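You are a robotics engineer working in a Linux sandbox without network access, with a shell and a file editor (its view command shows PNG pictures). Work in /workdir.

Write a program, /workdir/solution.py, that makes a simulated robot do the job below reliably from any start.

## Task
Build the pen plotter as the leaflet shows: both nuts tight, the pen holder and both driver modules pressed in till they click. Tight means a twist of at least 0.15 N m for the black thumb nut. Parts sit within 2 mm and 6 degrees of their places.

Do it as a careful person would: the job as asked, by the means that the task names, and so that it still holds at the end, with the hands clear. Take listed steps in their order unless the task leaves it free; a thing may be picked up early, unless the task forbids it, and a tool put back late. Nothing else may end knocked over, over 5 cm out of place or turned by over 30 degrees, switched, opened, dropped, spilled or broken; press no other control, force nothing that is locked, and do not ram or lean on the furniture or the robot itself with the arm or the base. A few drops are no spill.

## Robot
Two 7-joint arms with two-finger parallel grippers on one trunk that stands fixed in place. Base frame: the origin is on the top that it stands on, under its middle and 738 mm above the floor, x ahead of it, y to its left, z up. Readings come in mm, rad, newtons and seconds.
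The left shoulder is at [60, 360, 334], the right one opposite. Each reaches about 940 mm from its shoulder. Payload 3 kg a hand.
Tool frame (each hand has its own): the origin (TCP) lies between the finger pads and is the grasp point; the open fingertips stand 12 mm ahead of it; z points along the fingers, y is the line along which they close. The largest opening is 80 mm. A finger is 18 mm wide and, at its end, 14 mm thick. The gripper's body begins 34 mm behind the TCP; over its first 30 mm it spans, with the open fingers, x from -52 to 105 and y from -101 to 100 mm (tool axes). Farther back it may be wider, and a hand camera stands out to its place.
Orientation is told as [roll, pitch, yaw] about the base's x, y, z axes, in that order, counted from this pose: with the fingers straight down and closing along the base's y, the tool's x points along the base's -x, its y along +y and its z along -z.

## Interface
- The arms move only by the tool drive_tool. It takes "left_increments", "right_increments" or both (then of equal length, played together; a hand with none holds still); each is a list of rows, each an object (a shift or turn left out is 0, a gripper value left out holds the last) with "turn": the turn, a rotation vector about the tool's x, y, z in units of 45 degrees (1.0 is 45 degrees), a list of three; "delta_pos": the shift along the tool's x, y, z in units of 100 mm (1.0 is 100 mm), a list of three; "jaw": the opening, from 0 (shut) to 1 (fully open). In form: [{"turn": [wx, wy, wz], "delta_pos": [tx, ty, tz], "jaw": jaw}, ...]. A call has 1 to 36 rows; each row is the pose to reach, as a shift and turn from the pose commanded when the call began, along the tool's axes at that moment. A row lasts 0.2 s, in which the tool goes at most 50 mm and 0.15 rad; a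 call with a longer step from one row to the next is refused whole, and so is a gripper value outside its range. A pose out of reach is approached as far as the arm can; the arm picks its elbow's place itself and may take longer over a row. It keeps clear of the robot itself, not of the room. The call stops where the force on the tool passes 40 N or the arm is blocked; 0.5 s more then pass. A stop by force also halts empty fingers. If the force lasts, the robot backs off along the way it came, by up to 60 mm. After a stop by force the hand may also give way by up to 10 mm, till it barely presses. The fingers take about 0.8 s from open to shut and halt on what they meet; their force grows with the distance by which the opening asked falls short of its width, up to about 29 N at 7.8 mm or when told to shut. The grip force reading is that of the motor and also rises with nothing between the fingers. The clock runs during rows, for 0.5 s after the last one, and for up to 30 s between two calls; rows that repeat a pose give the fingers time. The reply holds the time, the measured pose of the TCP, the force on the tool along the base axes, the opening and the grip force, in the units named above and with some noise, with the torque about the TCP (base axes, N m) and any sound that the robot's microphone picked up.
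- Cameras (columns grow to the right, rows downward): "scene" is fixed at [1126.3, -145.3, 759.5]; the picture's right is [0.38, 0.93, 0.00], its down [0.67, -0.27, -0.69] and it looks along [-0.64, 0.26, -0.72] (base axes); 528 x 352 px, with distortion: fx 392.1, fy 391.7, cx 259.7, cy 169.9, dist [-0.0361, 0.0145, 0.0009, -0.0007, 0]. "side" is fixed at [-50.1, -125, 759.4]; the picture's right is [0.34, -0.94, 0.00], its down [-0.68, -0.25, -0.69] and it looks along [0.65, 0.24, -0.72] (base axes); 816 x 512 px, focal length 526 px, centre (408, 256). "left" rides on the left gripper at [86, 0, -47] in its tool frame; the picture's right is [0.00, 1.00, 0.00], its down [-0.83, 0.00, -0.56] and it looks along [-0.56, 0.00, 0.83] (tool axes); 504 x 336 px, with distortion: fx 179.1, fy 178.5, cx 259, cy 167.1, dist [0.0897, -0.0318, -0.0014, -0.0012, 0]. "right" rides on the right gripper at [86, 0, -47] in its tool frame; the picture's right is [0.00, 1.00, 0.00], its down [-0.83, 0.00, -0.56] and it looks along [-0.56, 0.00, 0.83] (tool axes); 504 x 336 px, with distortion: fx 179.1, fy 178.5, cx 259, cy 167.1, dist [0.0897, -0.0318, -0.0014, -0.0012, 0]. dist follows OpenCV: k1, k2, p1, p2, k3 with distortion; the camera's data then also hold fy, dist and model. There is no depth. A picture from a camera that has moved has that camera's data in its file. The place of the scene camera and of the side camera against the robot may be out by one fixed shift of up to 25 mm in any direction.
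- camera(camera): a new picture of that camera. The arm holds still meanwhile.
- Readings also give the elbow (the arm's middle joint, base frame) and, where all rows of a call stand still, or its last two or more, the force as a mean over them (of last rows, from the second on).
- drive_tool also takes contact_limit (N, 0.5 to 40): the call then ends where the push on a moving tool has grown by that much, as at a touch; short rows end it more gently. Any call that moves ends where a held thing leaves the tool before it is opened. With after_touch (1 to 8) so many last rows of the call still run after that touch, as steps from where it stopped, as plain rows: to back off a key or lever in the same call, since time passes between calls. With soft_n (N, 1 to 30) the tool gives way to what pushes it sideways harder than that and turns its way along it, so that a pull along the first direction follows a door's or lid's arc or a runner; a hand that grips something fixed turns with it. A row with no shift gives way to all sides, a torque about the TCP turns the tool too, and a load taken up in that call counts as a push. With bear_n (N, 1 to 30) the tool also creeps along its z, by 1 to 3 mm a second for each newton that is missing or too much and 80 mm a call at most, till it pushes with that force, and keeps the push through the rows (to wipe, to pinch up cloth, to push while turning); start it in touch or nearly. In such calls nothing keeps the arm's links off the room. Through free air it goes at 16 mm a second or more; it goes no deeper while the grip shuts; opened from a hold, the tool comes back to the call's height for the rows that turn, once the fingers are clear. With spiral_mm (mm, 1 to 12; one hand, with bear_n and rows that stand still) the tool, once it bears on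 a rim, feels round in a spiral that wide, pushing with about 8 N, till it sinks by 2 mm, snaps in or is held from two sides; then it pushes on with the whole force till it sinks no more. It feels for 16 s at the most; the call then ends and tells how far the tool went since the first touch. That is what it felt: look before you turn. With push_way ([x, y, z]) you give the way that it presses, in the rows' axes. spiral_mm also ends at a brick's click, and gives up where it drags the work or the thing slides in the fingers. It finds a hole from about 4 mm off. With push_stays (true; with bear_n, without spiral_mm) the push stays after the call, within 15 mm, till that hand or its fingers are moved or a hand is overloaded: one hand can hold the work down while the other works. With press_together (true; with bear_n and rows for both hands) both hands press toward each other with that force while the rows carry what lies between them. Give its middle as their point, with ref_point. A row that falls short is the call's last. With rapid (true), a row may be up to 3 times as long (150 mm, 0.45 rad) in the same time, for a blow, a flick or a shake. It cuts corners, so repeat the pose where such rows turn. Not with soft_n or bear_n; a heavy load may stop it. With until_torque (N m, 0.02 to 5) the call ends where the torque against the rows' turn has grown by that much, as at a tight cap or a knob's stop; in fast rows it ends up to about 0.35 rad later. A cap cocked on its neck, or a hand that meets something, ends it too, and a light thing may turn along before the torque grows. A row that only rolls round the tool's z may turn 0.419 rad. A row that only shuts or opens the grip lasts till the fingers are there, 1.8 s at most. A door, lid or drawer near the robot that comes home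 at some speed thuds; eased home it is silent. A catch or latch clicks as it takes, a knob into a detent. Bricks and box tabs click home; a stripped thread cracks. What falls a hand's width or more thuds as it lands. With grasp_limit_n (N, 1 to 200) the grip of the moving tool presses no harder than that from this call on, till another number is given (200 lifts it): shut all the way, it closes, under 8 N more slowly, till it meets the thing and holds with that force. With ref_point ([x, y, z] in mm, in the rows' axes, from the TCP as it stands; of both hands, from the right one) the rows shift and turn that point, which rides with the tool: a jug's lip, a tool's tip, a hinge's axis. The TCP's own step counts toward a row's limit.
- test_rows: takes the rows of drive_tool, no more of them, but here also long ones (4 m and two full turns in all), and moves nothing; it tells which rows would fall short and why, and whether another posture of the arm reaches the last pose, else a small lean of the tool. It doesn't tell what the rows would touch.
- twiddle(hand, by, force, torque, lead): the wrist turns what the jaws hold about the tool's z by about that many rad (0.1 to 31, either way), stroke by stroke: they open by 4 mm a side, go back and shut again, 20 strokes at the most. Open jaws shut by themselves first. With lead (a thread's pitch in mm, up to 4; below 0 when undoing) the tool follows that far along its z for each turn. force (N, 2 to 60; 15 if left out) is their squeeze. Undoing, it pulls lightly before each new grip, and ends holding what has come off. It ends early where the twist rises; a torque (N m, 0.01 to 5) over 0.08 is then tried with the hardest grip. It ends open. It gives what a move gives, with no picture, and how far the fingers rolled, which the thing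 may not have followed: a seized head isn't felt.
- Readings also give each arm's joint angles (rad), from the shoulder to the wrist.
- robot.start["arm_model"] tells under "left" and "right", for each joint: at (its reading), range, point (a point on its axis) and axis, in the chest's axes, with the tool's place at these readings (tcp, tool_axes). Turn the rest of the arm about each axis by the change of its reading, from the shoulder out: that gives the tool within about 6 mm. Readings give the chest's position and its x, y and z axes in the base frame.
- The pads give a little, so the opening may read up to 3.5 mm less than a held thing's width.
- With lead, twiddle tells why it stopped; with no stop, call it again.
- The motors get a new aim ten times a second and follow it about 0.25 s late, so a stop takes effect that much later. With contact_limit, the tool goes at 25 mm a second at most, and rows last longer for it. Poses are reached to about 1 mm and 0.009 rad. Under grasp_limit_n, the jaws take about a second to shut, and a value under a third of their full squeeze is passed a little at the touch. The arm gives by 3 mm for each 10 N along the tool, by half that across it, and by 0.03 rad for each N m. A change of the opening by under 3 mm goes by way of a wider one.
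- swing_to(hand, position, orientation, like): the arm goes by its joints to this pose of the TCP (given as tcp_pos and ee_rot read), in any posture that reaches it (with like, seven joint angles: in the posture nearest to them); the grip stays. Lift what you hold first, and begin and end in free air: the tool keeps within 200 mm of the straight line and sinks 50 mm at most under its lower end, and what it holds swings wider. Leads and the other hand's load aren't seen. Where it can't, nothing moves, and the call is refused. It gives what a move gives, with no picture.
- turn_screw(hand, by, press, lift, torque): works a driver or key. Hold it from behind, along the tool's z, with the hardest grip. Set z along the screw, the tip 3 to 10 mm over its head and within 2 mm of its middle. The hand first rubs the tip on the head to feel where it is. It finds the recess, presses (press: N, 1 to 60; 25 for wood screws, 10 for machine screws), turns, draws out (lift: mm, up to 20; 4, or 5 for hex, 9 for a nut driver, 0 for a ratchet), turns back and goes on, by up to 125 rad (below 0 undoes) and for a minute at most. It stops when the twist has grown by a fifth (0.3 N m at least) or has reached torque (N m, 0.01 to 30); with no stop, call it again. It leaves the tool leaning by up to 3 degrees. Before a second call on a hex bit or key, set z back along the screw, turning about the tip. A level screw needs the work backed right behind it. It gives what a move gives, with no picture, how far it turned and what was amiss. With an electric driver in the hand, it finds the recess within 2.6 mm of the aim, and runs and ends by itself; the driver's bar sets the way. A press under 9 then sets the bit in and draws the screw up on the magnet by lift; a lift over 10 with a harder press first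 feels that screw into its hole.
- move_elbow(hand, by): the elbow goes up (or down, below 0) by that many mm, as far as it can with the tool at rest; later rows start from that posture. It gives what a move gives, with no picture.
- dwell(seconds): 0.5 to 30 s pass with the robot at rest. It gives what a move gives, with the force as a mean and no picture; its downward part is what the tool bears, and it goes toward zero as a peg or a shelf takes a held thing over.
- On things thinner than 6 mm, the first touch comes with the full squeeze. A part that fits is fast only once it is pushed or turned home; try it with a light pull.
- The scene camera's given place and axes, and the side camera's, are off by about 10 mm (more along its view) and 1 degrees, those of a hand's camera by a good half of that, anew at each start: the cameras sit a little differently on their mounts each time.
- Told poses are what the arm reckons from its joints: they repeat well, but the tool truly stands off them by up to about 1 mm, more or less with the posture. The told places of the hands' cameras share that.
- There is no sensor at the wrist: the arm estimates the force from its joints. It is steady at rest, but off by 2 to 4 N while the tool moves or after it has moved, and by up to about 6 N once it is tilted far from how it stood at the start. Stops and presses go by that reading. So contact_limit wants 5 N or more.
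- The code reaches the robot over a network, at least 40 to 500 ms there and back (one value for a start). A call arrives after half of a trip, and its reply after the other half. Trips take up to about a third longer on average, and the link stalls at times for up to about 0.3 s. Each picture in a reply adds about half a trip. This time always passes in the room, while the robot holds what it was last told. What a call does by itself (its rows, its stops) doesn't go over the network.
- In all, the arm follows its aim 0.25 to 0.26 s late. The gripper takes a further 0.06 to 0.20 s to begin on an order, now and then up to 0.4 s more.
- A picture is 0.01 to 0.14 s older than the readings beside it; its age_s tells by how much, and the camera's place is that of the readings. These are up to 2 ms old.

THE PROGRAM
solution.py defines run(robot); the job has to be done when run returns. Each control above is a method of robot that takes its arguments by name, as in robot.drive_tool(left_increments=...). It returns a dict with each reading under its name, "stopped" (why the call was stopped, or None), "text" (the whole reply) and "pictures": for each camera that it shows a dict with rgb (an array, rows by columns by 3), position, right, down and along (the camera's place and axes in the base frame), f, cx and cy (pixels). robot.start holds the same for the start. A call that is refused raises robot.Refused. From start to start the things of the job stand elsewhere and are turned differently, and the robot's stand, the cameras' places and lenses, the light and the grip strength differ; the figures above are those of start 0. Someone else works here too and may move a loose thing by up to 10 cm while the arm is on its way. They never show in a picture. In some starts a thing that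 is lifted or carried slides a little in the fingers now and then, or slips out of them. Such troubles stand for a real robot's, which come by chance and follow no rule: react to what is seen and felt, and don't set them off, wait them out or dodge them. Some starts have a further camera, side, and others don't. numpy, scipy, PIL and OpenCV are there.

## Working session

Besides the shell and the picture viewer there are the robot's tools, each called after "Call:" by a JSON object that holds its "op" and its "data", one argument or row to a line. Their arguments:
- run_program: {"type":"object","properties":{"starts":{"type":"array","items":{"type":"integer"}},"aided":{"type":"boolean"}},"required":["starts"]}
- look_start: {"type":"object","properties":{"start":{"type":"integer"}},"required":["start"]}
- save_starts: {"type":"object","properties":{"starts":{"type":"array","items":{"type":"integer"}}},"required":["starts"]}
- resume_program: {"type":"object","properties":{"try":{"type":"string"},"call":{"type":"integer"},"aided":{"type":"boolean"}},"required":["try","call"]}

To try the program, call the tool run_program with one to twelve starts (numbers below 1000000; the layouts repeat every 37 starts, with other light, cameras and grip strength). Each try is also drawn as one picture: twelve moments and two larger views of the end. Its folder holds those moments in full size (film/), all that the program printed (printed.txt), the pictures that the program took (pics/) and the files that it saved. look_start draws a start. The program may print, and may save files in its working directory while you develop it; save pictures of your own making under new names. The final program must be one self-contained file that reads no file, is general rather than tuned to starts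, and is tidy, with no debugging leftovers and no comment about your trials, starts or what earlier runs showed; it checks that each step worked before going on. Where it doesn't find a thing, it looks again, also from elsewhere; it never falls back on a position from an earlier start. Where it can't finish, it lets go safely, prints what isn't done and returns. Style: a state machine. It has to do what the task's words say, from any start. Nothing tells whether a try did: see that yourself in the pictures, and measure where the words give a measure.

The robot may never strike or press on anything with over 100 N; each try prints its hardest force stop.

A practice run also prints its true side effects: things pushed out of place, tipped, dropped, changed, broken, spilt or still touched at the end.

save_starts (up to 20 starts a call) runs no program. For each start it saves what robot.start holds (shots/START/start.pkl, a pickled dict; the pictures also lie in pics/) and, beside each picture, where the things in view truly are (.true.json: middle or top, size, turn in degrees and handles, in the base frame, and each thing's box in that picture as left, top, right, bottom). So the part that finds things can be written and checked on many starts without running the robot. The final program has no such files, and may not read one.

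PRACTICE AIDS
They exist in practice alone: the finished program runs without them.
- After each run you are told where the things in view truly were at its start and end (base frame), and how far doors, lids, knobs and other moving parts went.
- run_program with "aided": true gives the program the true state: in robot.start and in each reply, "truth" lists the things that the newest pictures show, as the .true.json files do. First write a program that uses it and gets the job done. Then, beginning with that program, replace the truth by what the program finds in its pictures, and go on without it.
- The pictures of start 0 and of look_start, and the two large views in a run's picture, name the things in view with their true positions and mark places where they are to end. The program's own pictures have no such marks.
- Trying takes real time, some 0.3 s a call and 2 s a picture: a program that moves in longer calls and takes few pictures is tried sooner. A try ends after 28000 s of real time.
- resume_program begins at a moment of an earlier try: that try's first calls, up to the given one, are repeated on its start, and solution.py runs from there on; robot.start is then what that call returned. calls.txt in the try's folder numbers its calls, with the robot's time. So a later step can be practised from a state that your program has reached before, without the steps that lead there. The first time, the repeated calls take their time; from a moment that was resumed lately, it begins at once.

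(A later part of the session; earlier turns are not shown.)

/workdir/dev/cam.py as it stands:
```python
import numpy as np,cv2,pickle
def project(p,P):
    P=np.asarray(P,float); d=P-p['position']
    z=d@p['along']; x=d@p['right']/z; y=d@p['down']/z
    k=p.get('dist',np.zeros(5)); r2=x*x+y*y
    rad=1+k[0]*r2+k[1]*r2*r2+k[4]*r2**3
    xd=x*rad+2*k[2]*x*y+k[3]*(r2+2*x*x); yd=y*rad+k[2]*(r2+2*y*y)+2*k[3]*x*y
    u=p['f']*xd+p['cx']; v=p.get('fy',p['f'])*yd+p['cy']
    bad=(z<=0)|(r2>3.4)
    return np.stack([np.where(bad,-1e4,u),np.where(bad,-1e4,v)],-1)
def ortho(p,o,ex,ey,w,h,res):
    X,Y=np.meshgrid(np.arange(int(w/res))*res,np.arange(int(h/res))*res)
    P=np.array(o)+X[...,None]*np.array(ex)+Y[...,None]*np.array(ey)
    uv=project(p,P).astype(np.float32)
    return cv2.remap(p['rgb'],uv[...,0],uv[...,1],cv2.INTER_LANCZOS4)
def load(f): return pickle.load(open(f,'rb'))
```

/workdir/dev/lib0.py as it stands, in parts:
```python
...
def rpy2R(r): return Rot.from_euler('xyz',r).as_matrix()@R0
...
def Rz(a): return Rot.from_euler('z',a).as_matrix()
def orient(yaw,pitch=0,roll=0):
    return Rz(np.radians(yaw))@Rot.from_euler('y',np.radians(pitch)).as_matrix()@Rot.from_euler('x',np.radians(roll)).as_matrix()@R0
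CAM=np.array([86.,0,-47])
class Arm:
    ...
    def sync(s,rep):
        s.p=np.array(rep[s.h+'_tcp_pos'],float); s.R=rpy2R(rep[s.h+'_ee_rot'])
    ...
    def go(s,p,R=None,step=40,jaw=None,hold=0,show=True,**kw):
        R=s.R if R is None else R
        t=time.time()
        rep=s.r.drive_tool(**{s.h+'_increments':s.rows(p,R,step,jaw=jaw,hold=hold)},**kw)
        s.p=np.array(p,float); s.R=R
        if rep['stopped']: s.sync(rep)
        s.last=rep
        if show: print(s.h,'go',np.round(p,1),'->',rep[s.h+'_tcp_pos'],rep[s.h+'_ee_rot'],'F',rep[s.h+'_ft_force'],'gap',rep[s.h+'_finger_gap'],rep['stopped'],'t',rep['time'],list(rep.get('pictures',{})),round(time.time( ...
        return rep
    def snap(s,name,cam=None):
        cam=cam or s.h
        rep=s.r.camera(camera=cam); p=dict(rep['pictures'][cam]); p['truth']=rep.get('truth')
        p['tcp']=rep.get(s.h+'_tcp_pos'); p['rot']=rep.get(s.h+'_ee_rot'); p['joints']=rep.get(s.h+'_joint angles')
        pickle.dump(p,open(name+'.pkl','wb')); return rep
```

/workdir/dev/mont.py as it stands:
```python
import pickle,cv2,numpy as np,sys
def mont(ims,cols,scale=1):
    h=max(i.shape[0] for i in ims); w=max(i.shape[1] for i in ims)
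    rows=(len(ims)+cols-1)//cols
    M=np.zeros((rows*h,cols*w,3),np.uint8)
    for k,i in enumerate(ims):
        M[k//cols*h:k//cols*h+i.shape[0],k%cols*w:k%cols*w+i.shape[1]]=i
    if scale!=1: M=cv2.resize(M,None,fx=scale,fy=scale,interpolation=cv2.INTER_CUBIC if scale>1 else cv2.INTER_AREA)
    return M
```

Call:
{"op": "run_program", "data": {
  "starts": [0]
}}

```text
start 0: the program ran to its end; ended at 80 s after 90 calls; force stops 1, the hardest at 48 N; side effects: pressed on wally- with the arm or base; picture: runs/005_start0/film.png
truly, at the start (base frame, mm): plotter base middle [554.0, 218.0, 51.0], turned 2.0 degrees; bed sled middle [357.0, 238.0, 16.0], turned -11.0 degrees; paper bed middle [385.0, 28.0, 7.0], turned 5.0 degrees; plotter gantry middle [553.0, 13.0, 12.0], turned -1.0 degrees; sled motor middle [304.0, 60.0, 11.0], turned 18.0 degrees; spacer tube middle [320.0, 139.0, 34.0], turned 12.0 degrees; sled motor middle [231.0, 35.0, 11.0], turned -16.0 degrees; spacer tube middle [267.0, 217.0, 34.0], turned -31.0 degrees; controller board middle [579.0, 74.0, 10.0], turned 6.0 degrees; plotter pen middle [772.0, 300.0, 56.0], turned 4.0 degrees; black thumb nut middle [779.0, 43.0, 10.0], turned 22.0 degrees; black thumb nut middle [859.0, 98.0, 10.0], turned -8.0 degrees; driver module middle [727.0, 205.0, 22.0], turned 4.0 degrees; driver module middle [775.0, 208.0, 22.0], turned 4.0 degrees; pen holder middle [720.0, 299.0, 20.0], turned 4.0 degrees; pen plotter leaflet middle [526.0, 487.0, 135.0], turned -1.0 degrees
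truly, at the end (base frame, mm): plotter base middle [554.0, 218.0, 51.0], turned 2.0 degrees; bed sled middle [357.0, 238.0, 16.0], turned -11.0 degrees; paper bed middle [385.0, 28.0, 7.0], turned 5.0 degrees; plotter gantry middle [553.0, 13.0, 12.0], turned -1.0 degrees; sled motor middle [304.0, 60.0, 11.0], turned 18.0 degrees; spacer tube middle [320.0, 139.0, 34.0], turned 12.0 degrees; sled motor middle [231.0, 35.0, 11.0], turned -16.0 degrees; spacer tube middle [267.0, 217.0, 34.0], turned -31.0 degrees; controller board middle [579.0, 74.0, 10.0], turned 6.0 degrees; plotter pen middle [772.0, 300.0, 56.0], turned 4.0 degrees; black thumb nut middle [779.0, 43.0, 10.0], turned 22.0 degrees; black thumb nut middle [859.0, 98.0, 10.0], turned -8.0 degrees; driver module middle [727.0, 205.0, 22.0], turned 4.0 degrees; driver module middle [775.0, 208.0, 22.0], turned 4.0 degrees; pen holder middle [720.0, 299.0, 20.0], turned 4.0 degrees; plotter parts rack middle [746.0, 269.0, 22.0], turned 4.0 degrees
.0 mm and 0.0 rad; no clear posture reaches the last pose from here)
47 780 every row is in reach
47 790 every row is in reach
47 800 every row is in reach
47 820 every row is in reach
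47 840 every row is in reach
47 850 every row is in reach
47 860 every row is in reach
47 870 every row is in reach
47 880 every row is in reach
47 890 every row is in reach
left go [346.5 120.  178.8] -> [346.4, 120.0, 178.8] [-0.002, 0.174, 0.0] F [0.6, -1.8, -0.5] gap 80.0 None t 24.0 [] 1.3
left go [330.  103.5 178.8] -> [329.4, 103.6, 178.5] [-0.004, 0.173, -1.569] F [0.7, -1.3, -0.9] gap 80.0 None t 28.3 [] 2.3
left go [466.5 100.  178.8] -> [466.2, 100.8, 178.7] [0.002, 0.174, 0.002] F [-0.8, -1.9, -0.3] gap 80.0 None t 32.6 [] 2.2
left go [450.   83.5 178.8] -> [460.0, 94.1, 179.2] [-0.002, 0.176, -0.546] F [-0.6, -1.1, -1.9] gap 80.0 None t 34.9 [] 1.6
left go [458.3 114.3 178.8] -> [438.4, 117.2, 178.4] [0.0, 0.174, 2.073] F [0.2, -0.7, 1.2] gap 80.0 None t 41.3 [] 3.6
left go [576.5 170.  178.8] -> [452.0, 247.4, 178.8] [0.002, 0.178, 1.03] F [0.1, -1.8, -0.3] gap 80.0 None t 44.9 [] 1.9
left go [560.  153.5 178.8] -> [457.7, 224.3, 178.7] [0.002, 0.174, -0.543] F [1.6, -1.2, -0.8] gap 80.0 None t 49.2 [] 2.3
left go [543.7 167.1 178.8] -> [437.6, 218.1, 178.5] [-0.003, 0.175, -1.941] F [1.8, 0.3, -1.9] gap 80.0 None t 53.1 [] 2.0
left go [562.9 186.3 178.8] -> [430.7, 244.0, 178.9] [-0.002, 0.175, 2.426] F [-1.0, -2.0, 0.2] gap 80.0 None t 57.8 [] 2.7
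left go [716.5 200.  178.8] -> [451.0, 293.1, 174.9] [-0.012, 0.152, 1.948] F [-0.2, 0.4, 0.1] gap 80.0 stopped in row 5 (left hand): the arm was blocked (forearm on something outside); the commanded pose is now the measured one t 60.9 [] 1.2
left go [700.  183.5 178.8] -> [700.1, 183.8, 178.4] [-0.005, 0.174, -1.567] F [-0.1, -2.5, -1.0] gap 80.0 None t 67.0 [] 2.8
left go [708.3 214.3 178.8] -> [708.7, 214.5, 178.3] [0.006, 0.176, 1.049] F [0.6, -1.0, -0.2] gap 80.0 None t 72.9 [] 2.7
left go [736.5  60.  178.8] -> [734.0, 81.0, 178.9] [-0.005, 0.178, 0.133] F [0.4, -0.6, -2.5] gap 80.0 None t 75.8 [] 1.6
left go [728.3  45.7 178.8] -> [733.2, 81.3, 178.8] [-0.003, 0.178, 0.106] F [-0.5, 0.2, -2.0] gap 80.0 None t 77.4 [] 0.7
left go [530 250 330] -> [595.7, 42.1, 254.2] [0.03, 0.087, 0.731] F [5.2, 6.1, -1.8] gap 80.0 stopped in row 7 (left hand): the force on the tool passed its limit at 48 N (the readings are from after the stop) (hand on the other arm); the commanded pose is now the measured one t 79.9 [] 2.7
```

```bash
cd /workdir; grep -v "^left go" runs/005_start0/printed.txt | cut -c1-330 | awk 'NR<6 || /short/' | awk '{print}' | cut -c1-300 | head -24; grep -c . runs/005_start0/printed.txt; grep "in reach" runs/005_start0/printed.txt | cut -c1-7 | tr '\n' ','
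```

```text
{'stopped': None, 'text': 'every row is in reach', 'every row is in reach': '', 'pictures': {}}
0 780 every row is in reach
0 790 every row is in reach
0 800 every row is in reach
0 820 left hand would fall short: row 12 (row 12: the arm is stretched; short by 26.0 mm and 0.017 rad; no clear posture reaches the last pose from here; it does with the tool turned by [-0.175, -0.489, 0.0] rad about the base axes)
0 840 left hand would fall short: row 12, 13 (row 12: the arm is stretched; short by 12.0 mm and 0.017 rad; no clear posture reaches the last pose from here)
0 850 left hand would fall short: row 12, 13 (row 12: the arm is stretched; short by 23.0 mm and 0.017 rad; no clear posture reaches the last pose from here)
0 860 left hand would fall short: row 12, 13 (row 12: the arm is stretched; short by 33.0 mm and 0.017 rad; no clear posture reaches the last pose from here)
0 870 left hand would fall short: row 11, 12, 13 (row 11: the arm is stretched; short by 6.0 mm and 0.0 rad; no clear posture reaches the last pose from here)
0 880 left hand would fall short: row 11, 12, 13 (row 11: the arm is stretched; short by 16.0 mm and 0.017 rad; no clear posture reaches the last pose from here)
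0 890 left hand would fall short: row 12, 13, 14 (row 12: the arm is stretched; short by 32.0 mm and 0.017 rad; no clear posture reaches the last pose from here)
10 840 left hand would fall short: row 13 (row 13: the arm is stretched; short by 12.0 mm and 0.017 rad; no clear posture reaches the last pose from here)
10 850 left hand would fall short: row 13 (row 13: the arm is stretched; short by 24.0 mm and 0.017 rad; no clear posture reaches the last pose from here)
10 860 left hand would fall short: row 13 (row 13: the arm is stretched; short by 36.0 mm and 0.035 rad; no clear posture reaches the last pose from here)
10 870 left hand would fall short: row 12, 13 (row 12: the arm is stretched; short by 10.0 mm and 0.0 rad; no clear posture reaches the last pose from here)
10 880 left hand would fall short: row 12, 13 (row 12: the arm is stretched; short by 21.0 mm and 0.017 rad; no clear posture reaches the last pose from here)
10 890 left hand would fall short: row 13, 14 (row 13: the arm is stretched; short by 36.0 mm and 0.035 rad; no clear posture reaches the last pose from here)
20 860 left hand would fall short: row 13 (row 13: the arm is stretched; short by 4.0 mm and 0.0 rad; no clear posture reaches the last pose from here)
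20 870 left hand would fall short: row 13 (row 13: the arm is stretched; short by 16.0 mm and 0.017 rad; no clear posture reaches the last pose from here)
20 880 left hand would fall short: row 13 (row 13: the arm is stretched; short by 29.0 mm and 0.035 rad; no clear posture reaches the last pose from here)
20 890 left hand would fall short: row 13, 14 (row 13: the arm is stretched; short by 4.0 mm and 0.0 rad; no clear posture reaches the last pose from here)
30 880 left hand would fall short: row 13 (row 13: the arm is stretched; short by 5.0 mm and 0.0 rad; no clear posture reaches the last pose from here)
30 890 left hand would fall short: row 14 (row 14: the arm is stretched; short by 17.0 mm and 0.017 rad; no clear posture reaches the last pose from here)
40 890 left hand would fall short: row 14 (row 14: the arm is stretched; short by 5.0 mm and 0.0 rad; no clear posture reaches the last pose from here)
77
{'stopp,0 780 e,0 790 e,0 800 e,10 780 ,10 790 ,10 800 ,10 820 ,20 780 ,20 790 ,20 800 ,20 820 ,20 840 ,20 850 ,30 780 ,30 790 ,30 800 ,30 820 ,30 840 ,30 850 ,30 860 ,30 870 ,40 780 ,40 790 ,40 800 ,40 820 ,40 840 ,40 850 ,40 860 ,40 870 ,40 880 ,47 780 ,47 790 ,47 800 ,47 820 ,47 840 ,47 850 ,47 860 ,47 870 ,47 880 ,47 890 ,
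```

View /workdir/runs/005_start0/film.png

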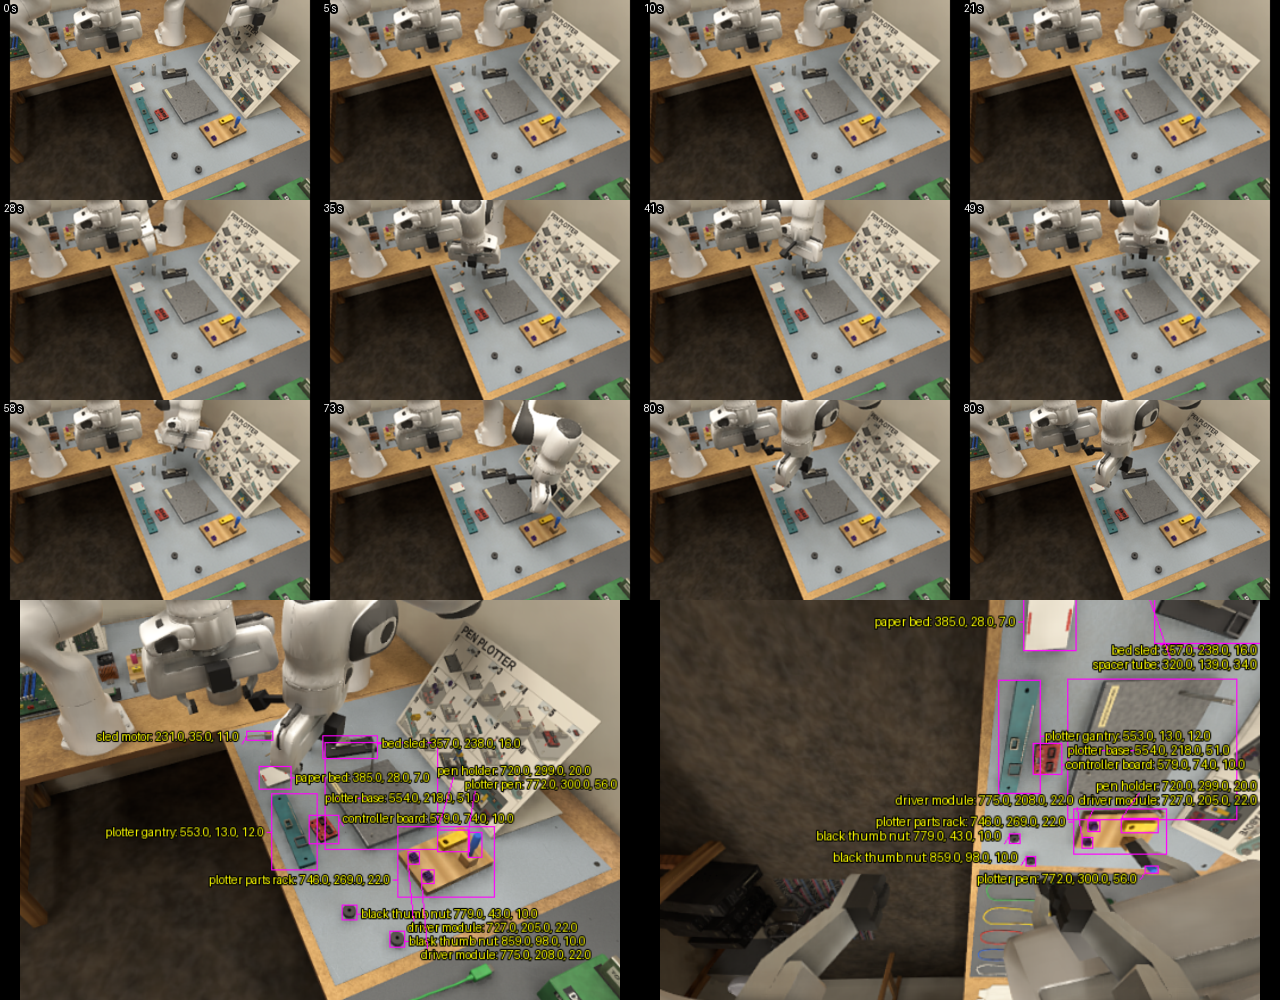

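```bash
cd /workdir; python3 - <<'E'
s=open('dev/lib0.py').read()
s=s.replace("""        if rep['stopped']: s.sync(rep)
""","""        if rep['stopped'] or np.linalg.norm(np.array(rep[s.h+'_tcp_pos'])-s.p)>4 or Rot.from_matrix(rpy2R(rep[s.h+'_ee_rot']).T@R).magnitude()>0.04:
            s.sync(rep); print('SHORT',rep['stopped'],[l for l in rep['text'].split('\\n') if not l.startswith(('left_','right_','chest','time'))])
""")
s=s.replace("'t',rep['time'],list(rep.get('pictures',{})),round(time.time()-t,1))","'t',rep['time'],rep[s.h+'_joint angles'],rep[s.h+'_elbow'])")
open('dev/lib0.py','w').write(s)
E
cat dev/lib0.py > solution.py; cat >> solution.py <<'E'
def run(robot):
    L=Arm(robot,'left'); Rr=Arm(robot,'right')
    Rr.go([450,-480,330],orient(0))
    L.go([530,250,330],orient(0),jaw=80)
    k=0
    for (x,y,yaws) in [(330,120,[0,-90]),(450,100,[-90,0,50]),(560,170,[70,0,-90,-170]),(700,200,[-90,0,60]),(720,60,[0,-60])]:
        for yaw in yaws:
            R=orient(yaw,10)
            L.go(np.array([x,y,240])-R@CAM+Rz(np.radians(yaw))@[-60,0,0],R,hold=2)
            L.snap('sv%02d'%k); k+=1
    # close looks: name, target, list of (yaw, pitch, tcp height)
    looks=[('holder',[720,299,20],[(-90,0,125),(0,0,125),(60,0,125)]),
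           ('rack',[750,206,22],[(60,0,70),(0,0,70),(-90,0,70),(-150,0,70)]),
           ('nut',[779,43,10],[(-90,0,45),(0,0,45)]),
           ('ctrl',[579,74,10],[(0,0,50),(70,0,50),(-90,0,50),(-170,0,50)]),
           ('gantry',[570,13,12],[(-170,0,50),(-90,0,50),(0,0,50),(70,0,50)]),
           ('bed',[385,28,7],[(50,0,45),(0,0,45),(-90,0,45)]),
           ('motor',[297,82,11],[(-90,0,85),(0,0,85),(40,0,85)]),
           ('sled',[357,238,16],[(40,0,85),(0,0,85),(-90,0,85),(-170,0,85)]),
           ('base',[554,200,12],[(-170,0,115),(-90,0,115),(0,0,115),(75,0,115)])]
    for name,c,vs in looks:
        for i,(yaw,pitch,h) in enumerate(vs):
            R=orient(yaw,pitch)
            cam=np.array([c[0],c[1],h+47])+Rz(np.radians(yaw))@[-(h+47-c[2])*0.45,0,0]
            p=cam-R@CAM
            L.go([L.p[0],L.p[1],max(L.p[2],130)],show=False)
            L.go([p[0],p[1],130],R,show=False)
            L.go(p,R,hold=2)
            L.snap('%s%d'%(name,i))
    L.go([L.p[0],L.p[1],200])
    for i in range(3):
        rep=robot.dwell(seconds=1); print(rep['left_tcp_pos'],rep['left_ee_rot'],rep['left_ft_force'])
E
```

```text
(no output)
```

Call:
{"op": "run_program", "data": {
  "starts": [0]
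}}

```text
start 0: the program ran to its end; ended at 249 s after 158 calls; force stops 0; side effects: none; picture: runs/006_start0/film.png
truly, at the start (base frame, mm): plotter base middle [554.0, 218.0, 51.0], turned 2.0 degrees; bed sled middle [357.0, 238.0, 16.0], turned -11.0 degrees; paper bed middle [385.0, 28.0, 7.0], turned 5.0 degrees; plotter gantry middle [553.0, 13.0, 12.0], turned -1.0 degrees; sled motor middle [304.0, 60.0, 11.0], turned 18.0 degrees; spacer tube middle [320.0, 139.0, 34.0], turned 12.0 degrees; sled motor middle [231.0, 35.0, 11.0], turned -16.0 degrees; spacer tube middle [267.0, 217.0, 34.0], turned -31.0 degrees; controller board middle [579.0, 74.0, 10.0], turned 6.0 degrees; plotter pen middle [772.0, 300.0, 56.0], turned 4.0 degrees; black thumb nut middle [779.0, 43.0, 10.0], turned 22.0 degrees; black thumb nut middle [859.0, 98.0, 10.0], turned -8.0 degrees; driver module middle [727.0, 205.0, 22.0], turned 4.0 degrees; driver module middle [775.0, 208.0, 22.0], turned 4.0 degrees; pen holder middle [720.0, 299.0, 20.0], turned 4.0 degrees; pen plotter leaflet middle [526.0, 487.0, 135.0], turned -1.0 degrees
truly, at the end (base frame, mm): plotter base middle [554.0, 218.0, 51.0], turned 2.0 degrees; bed sled middle [357.0, 238.0, 16.0], turned -11.0 degrees; paper bed middle [386.0, 114.0, 7.0], turned 4.0 degrees; plotter gantry middle [553.0, 13.0, 12.0], turned -1.0 degrees; sled motor middle [304.0, 60.0, 11.0], turned 18.0 degrees; spacer tube middle [320.0, 139.0, 34.0], turned 12.0 degrees; sled motor middle [231.0, 35.0, 11.0], turned -16.0 degrees; spacer tube middle [267.0, 217.0, 34.0], turned -31.0 degrees; controller board middle [579.0, 74.0, 10.0], turned 6.0 degrees; plotter pen middle [772.0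, 300.0, 56.0], turned 4.0 degrees; black thumb nut middle [779.0, 43.0, 10.0], turned 22.0 degrees; black thumb nut middle [859.0, 98.0, 10.0], turned -8.0 degrees; driver module middle [727.0, 205.0, 22.0], turned 4.0 degrees; driver module middle [775.0, 208.0, 22.0], turned 4.0 degrees; pen holder middle [720.0, 299.0, 20.0], turned 4.0 degrees; plotter parts rack middle [746.0, 269.0, 22.0], turned 4.0 degrees
.33, -0.738] [189.9, 198.1, 585.9]
left go [297.   50.4  85. ] -> [297.9, 51.1, 83.0] [0.005, 0.001, -1.573] F [-1.5, -1.2, 0.8] gap 80.0 None t 181.4 [0.922, 0.119, -0.007, 2.752, -0.012, 0.269, -0.648] [132.9, 264.9, 637.9]
left go [328.6  82.   85. ] -> [329.2, 82.7, 83.0] [0.002, -0.004, 0.0] F [-0.2, 0.1, 1.7] gap 80.0 None t 188.2 [0.871, 0.113, -0.066, 2.761, 0.014, 0.267, 0.792] [140.1, 274.1, 639.1]
left go [321.2 102.3  85. ] -> [321.8, 103.0, 83.3] [0.0, -0.005, 0.693] F [0.5, -1.9, -0.4] gap 80.0 None t 193.6 [0.794, 0.075, -0.019, 2.822, -0.017, 0.244, 1.485] [135.0, 286.2, 643.0]
left go [382.9 259.7  85. ] -> [383.9, 259.7, 83.7] [0.0, -0.004, 0.698] F [0.2, -2.6, 0.3] gap 80.0 None t 198.9 [0.567, 0.021, -0.262, 2.909, 0.016, 0.211, 0.99] [144.1, 332.2, 648.0]
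left go [390.8 238.   85. ] -> [392.0, 238.4, 83.2] [0.0, 0.0, 0.002] F [-0.6, -1.3, -1.3] gap 80.0 None t 204.3 [0.745, 0.054, -0.372, 2.862, 0.086, 0.229, 0.291] [148.8, 318.0, 645.0]
left go [357.  204.2  85. ] -> [358.1, 204.6, 82.9] [0.003, 0.001, -1.572] F [-1.0, -1.2, -0.4] gap 80.0 None t 211.1 [1.089, 0.021, -0.595, 2.918, 0.042, 0.204, -1.119] [136.0, 315.0, 649.0]
left go [323.7 232.1  85. ] -> [324.5, 233.0, 83.3] [0.0, 0.005, -2.969] F [0.1, -1.2, -0.5] gap 80.0 None t 217.5 [1.285, -0.103, -0.991, 3.028, -0.492, 0.187, -2.19] [129.8, 367.8, 653.2]
left go [535.8 196.8 115. ] -> [536.7, 197.0, 113.4] [-0.002, 0.002, -2.969] F [-1.0, -1.4, 0.4] gap 80.0 None t 222.7 [1.222, 0.403, -0.845, 2.36, 0.562, 0.579, -3.033] [177.0, 216.8, 602.9]
left go [554.  181.5 115. ] -> [554.3, 181.8, 113.3] [0.003, 0.0, -1.571] F [0.4, -2.1, -1.1] gap 80.0 None t 228.7 [1.414, 0.611, -1.037, 2.255, 0.833, 0.73, -1.789] [164.1, 157.8, 568.9]
left go [572.5 200.  115. ] -> [573.1, 200.0, 113.8] [0.002, -0.002, 0.0] F [-1.1, -0.6, 0.7] gap 80.0 None t 235.1 [1.494, 0.859, -1.208, 2.183, 1.077, 0.929, -0.387] [156.9, 107.9, 518.1]
left go [558.8 217.9 115. ] -> [559.2, 218.1, 114.0] [-0.005, -0.002, 1.304] F [-2.2, -2.2, -2.5] gap 80.0 None t 241.0 [1.576, 0.993, -1.314, 2.236, 1.22, 1.037, 0.817] [138.1, 84.0, 489.1]
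left go [558.8 217.9 200. ] -> [558.9, 218.8, 199.5] [-0.005, -0.002, 1.306] F [-0.2, -2.0, -0.5] gap 80.0 None t 242.9 [1.691, 0.939, -1.532, 2.234, 1.068, 1.166, 0.878] [110.9, 95.1, 517.8]
[559.0, 218.7, 199.0] [-0.005, -0.002, 1.306] [-0.2, -2.6, 0.0]
[559.0, 218.7, 199.0] [-0.005, -0.002, 1.306] [-0.2, -2.4, 0.1]
[559.0, 218.7, 199.0] [-0.005, -0.002, 1.306] [0.0, -2.2, 0.3]
```

```bash
cd /workdir; grep SHORT runs/006_start0/printed.txt | head; cat > dev/crop.py <<'E'
import sys; sys.path.insert(0,'/workdir/dev')
from mont import *
from cam import *
def crop(p,c,w,h,sc):
    uv=project(p,c)
    M=np.float32([[sc,0,w*sc/2-uv[0]*sc],[0,sc,h*sc/2-uv[1]*sc]])
    im=cv2.warpAffine(p['rgb'],M,(int(w*sc),int(h*sc)),flags=cv2.INTER_CUBIC)
    return np.ascontiguousarray(im[::-1,::-1,::-1])
def gam(im,g=0.7): return (255*(im/255.)**g).astype(np.uint8)
E
python3 - <<'E'
import sys; sys.path.insert(0,'dev')
from crop import *
D='runs/006_start0/'
cv2.imwrite('v/a.png',gam(mont([crop(load(D+'sled%d.pkl'%i),[357,238,16],200,170,4) for i in range(4)],2)))
cv2.imwrite('v/b.png',gam(mont([crop(load(D+'ctrl%d.pkl'%i),[579,74,10],130,110,4) for i in range(4)]+[crop(load(D+'nut%d.pkl'%i),[779,43,10],65,55,8) for i in range(2)],3)))
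cv2.imwrite('v/c.png',gam(mont([crop(load(D+'gantry%d.pkl'%i),[570,13,12],200,170,4) for i in range(4)],2)))
E
```

```text
SHORT None ['left hand out of reach, approached as far as the arm can: row 3 (row 3: the arm is stretched; short by 10.0 mm and 0.0 rad)', "left joints allow a turn about the tool's z of: [2.618, -3.142]"]
SHORT None ['left hand out of reach, approached as far as the arm can: row 4 (row 4: the arm is stretched; short by 7.0 mm and 0.122 rad)', "left joints allow a turn about the tool's z of: [2.967, -2.793]"]
SHORT None ['left hand out of reach, approached as far as the arm can: row 2 (row 2: the arm is stretched; short by 6.0 mm and 0.052 rad)', "left joints allow a turn about the tool's z of: [3.142, -2.618]"]
```

View /workdir/v/a.png

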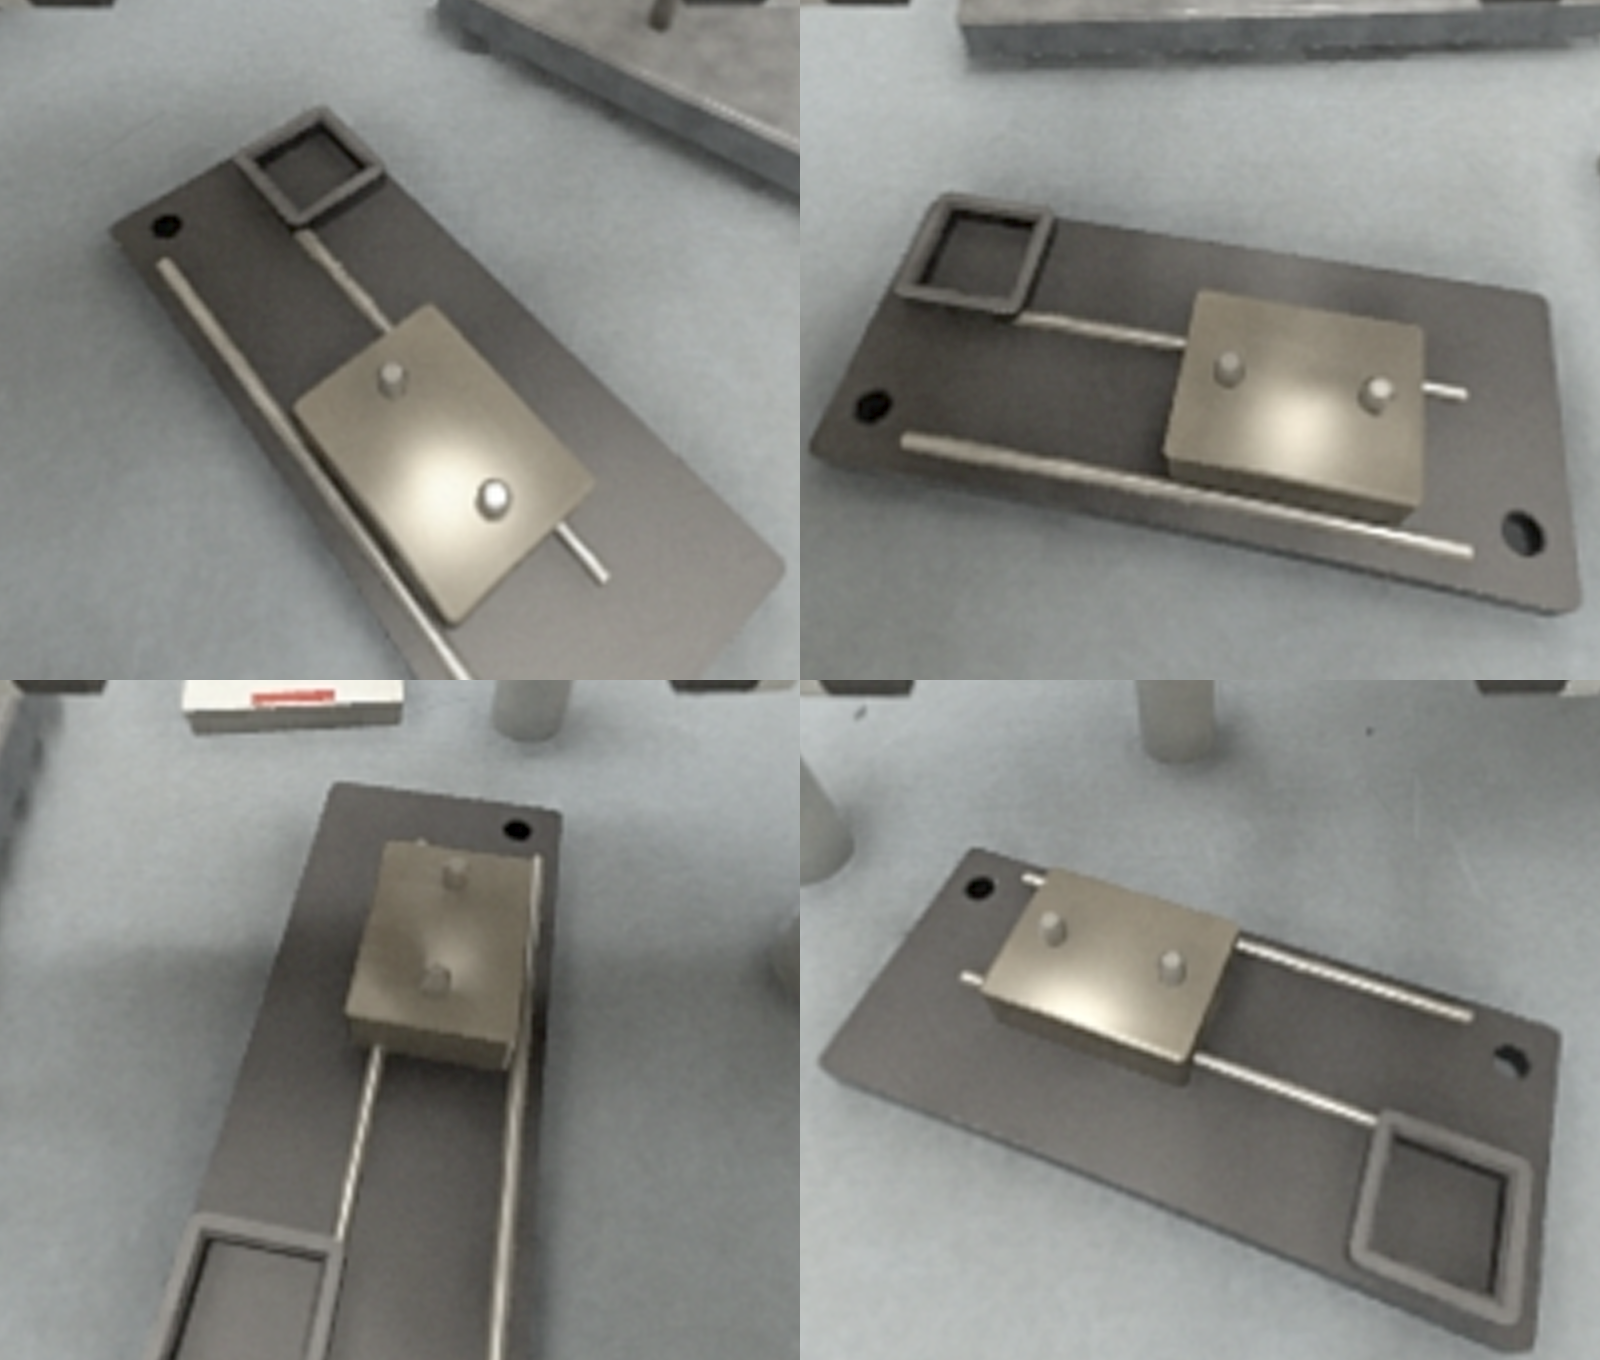

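View /workdir/v/b.png

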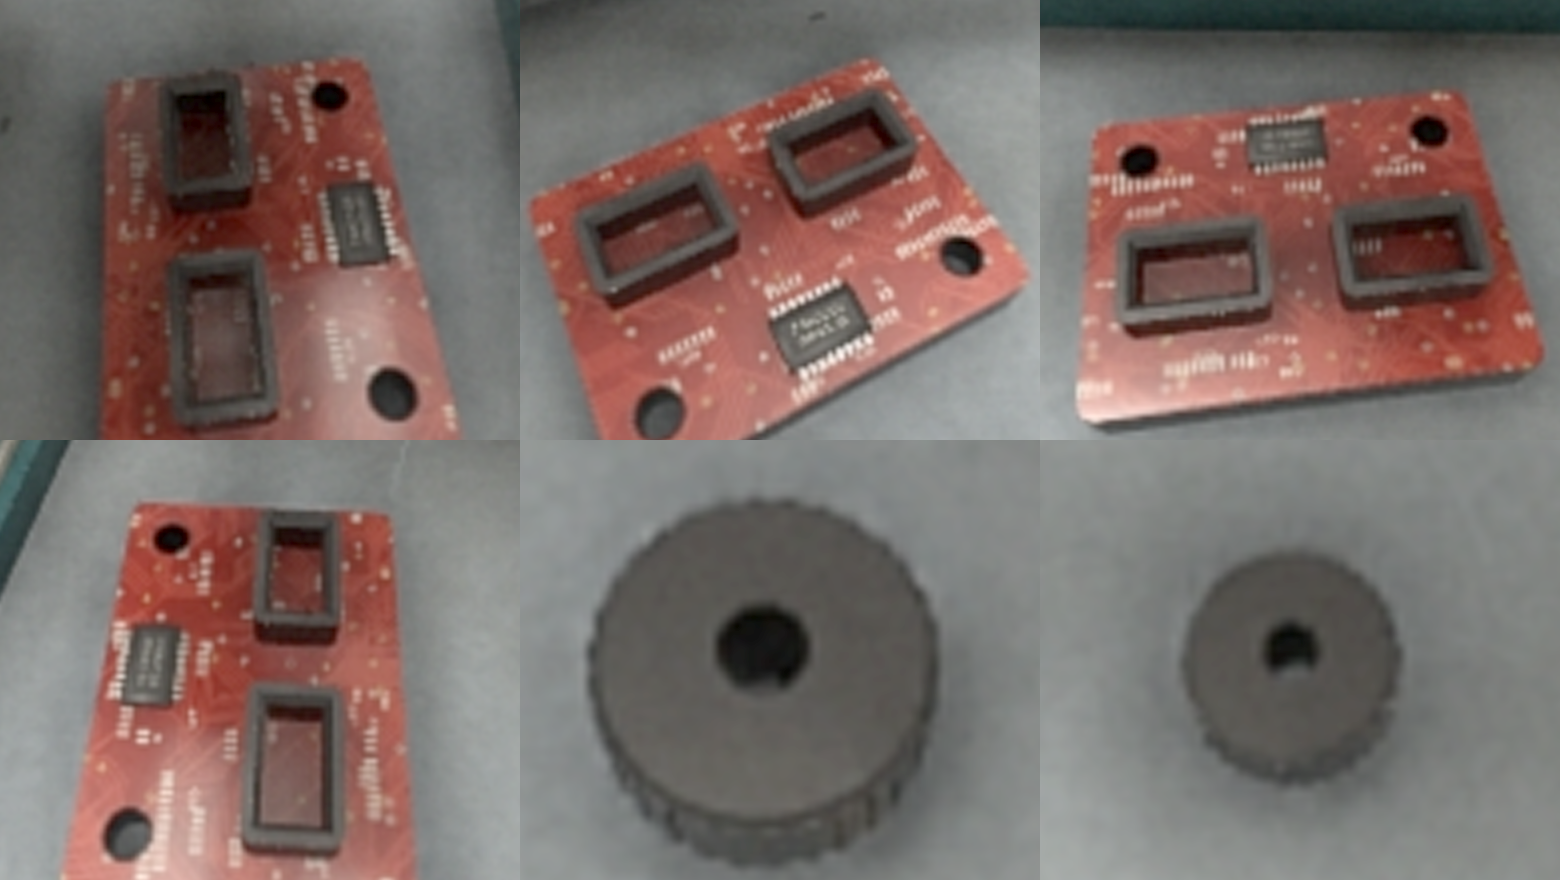

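View /workdir/v/c.png

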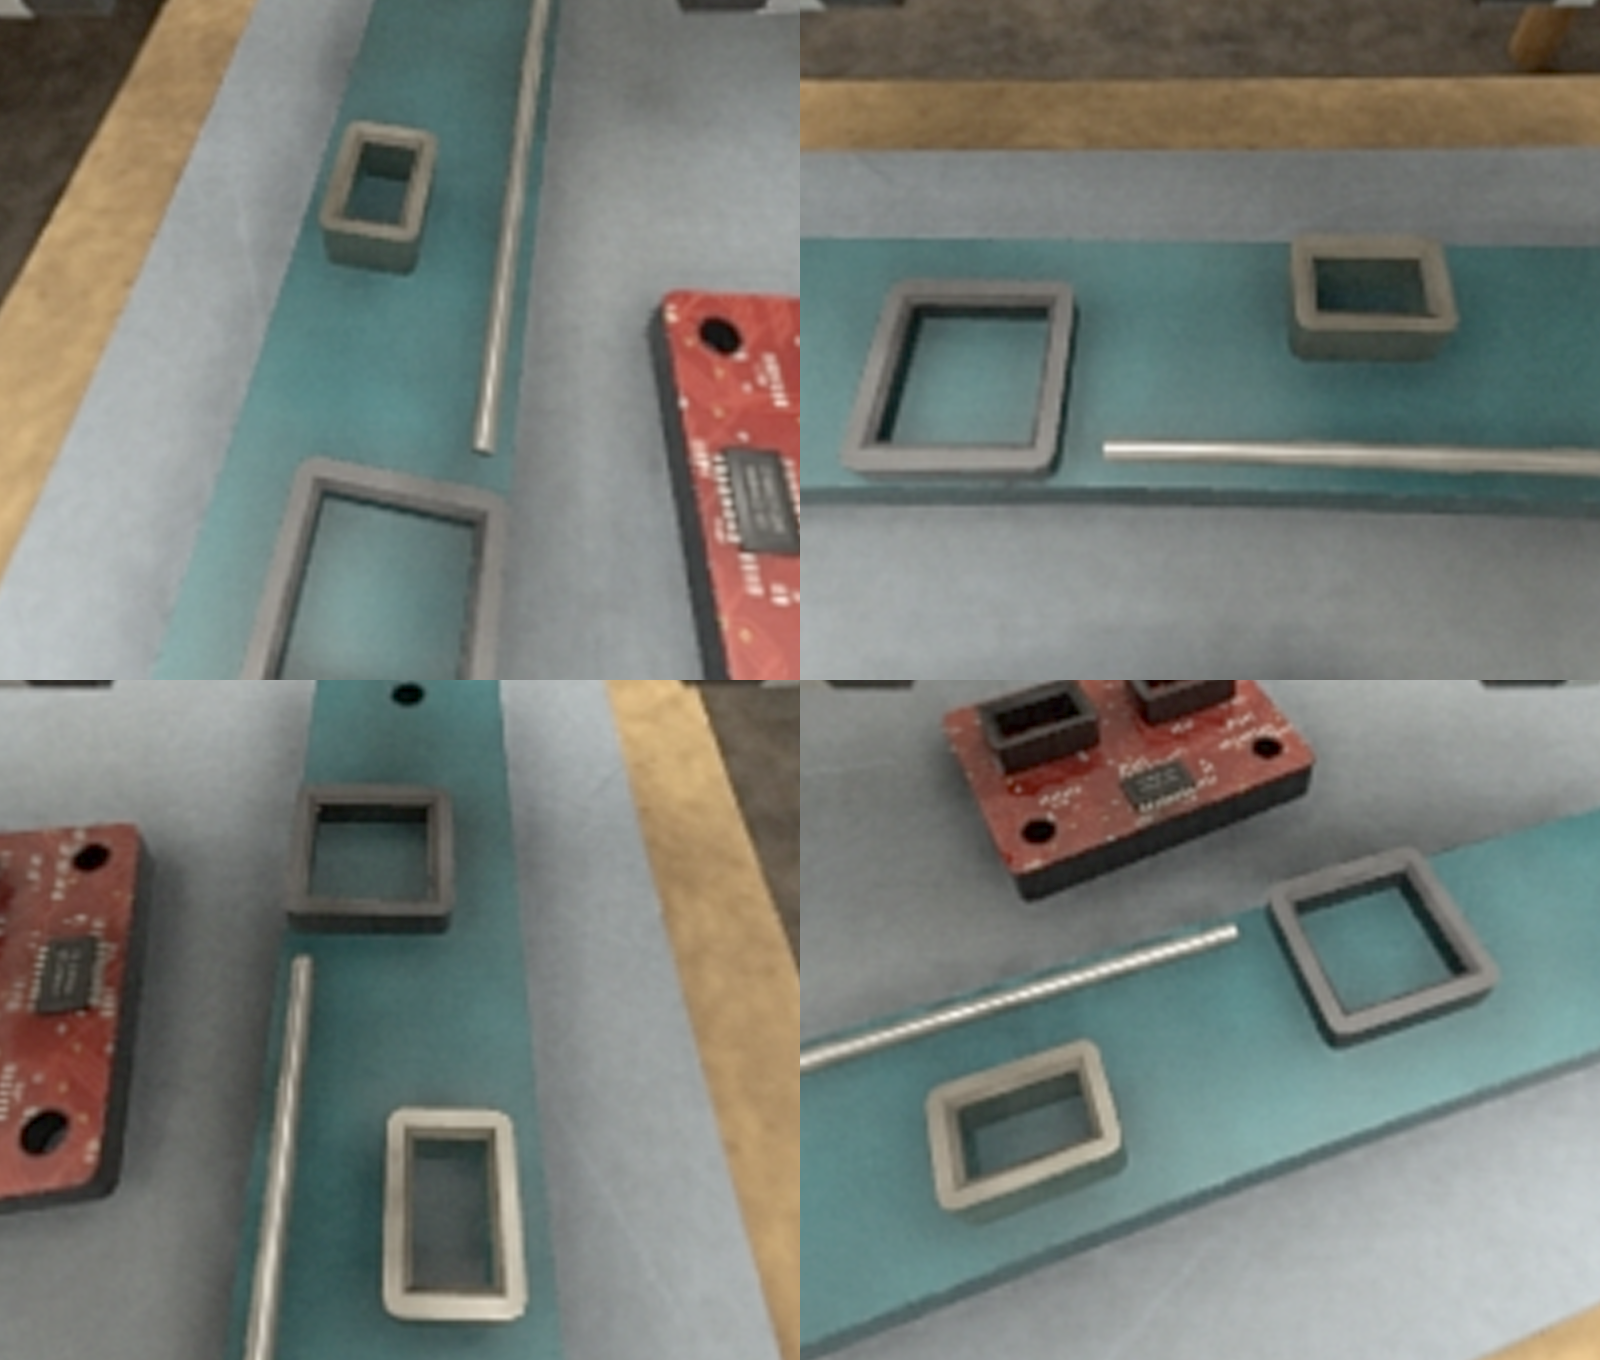

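```bash
cd /workdir; python3 - <<'E'
import sys; sys.path.insert(0,'dev')
from crop import *
D='runs/006_start0/'
ims=[crop(load(D+'rack%d.pkl'%i),[750,206,22],130,100,4) for i in [0,1,2]]+[crop(load(D+'holder%d.pkl'%i),[745,299,30],130,100,4) for i in range(3)]+[crop(load(D+'motor%d.pkl'%i),[300,70,11],130,100,4) for i in range(3)]
cv2.imwrite('v/a.png',gam(mont(ims,3)))
cv2.imwrite('v/b.png',gam(mont([load(D+'base%d.pkl'%i)['rgb'][::-1,::-1,::-1] for i in range(4)],2,1.6)))
E
```

```text
(no output)
```

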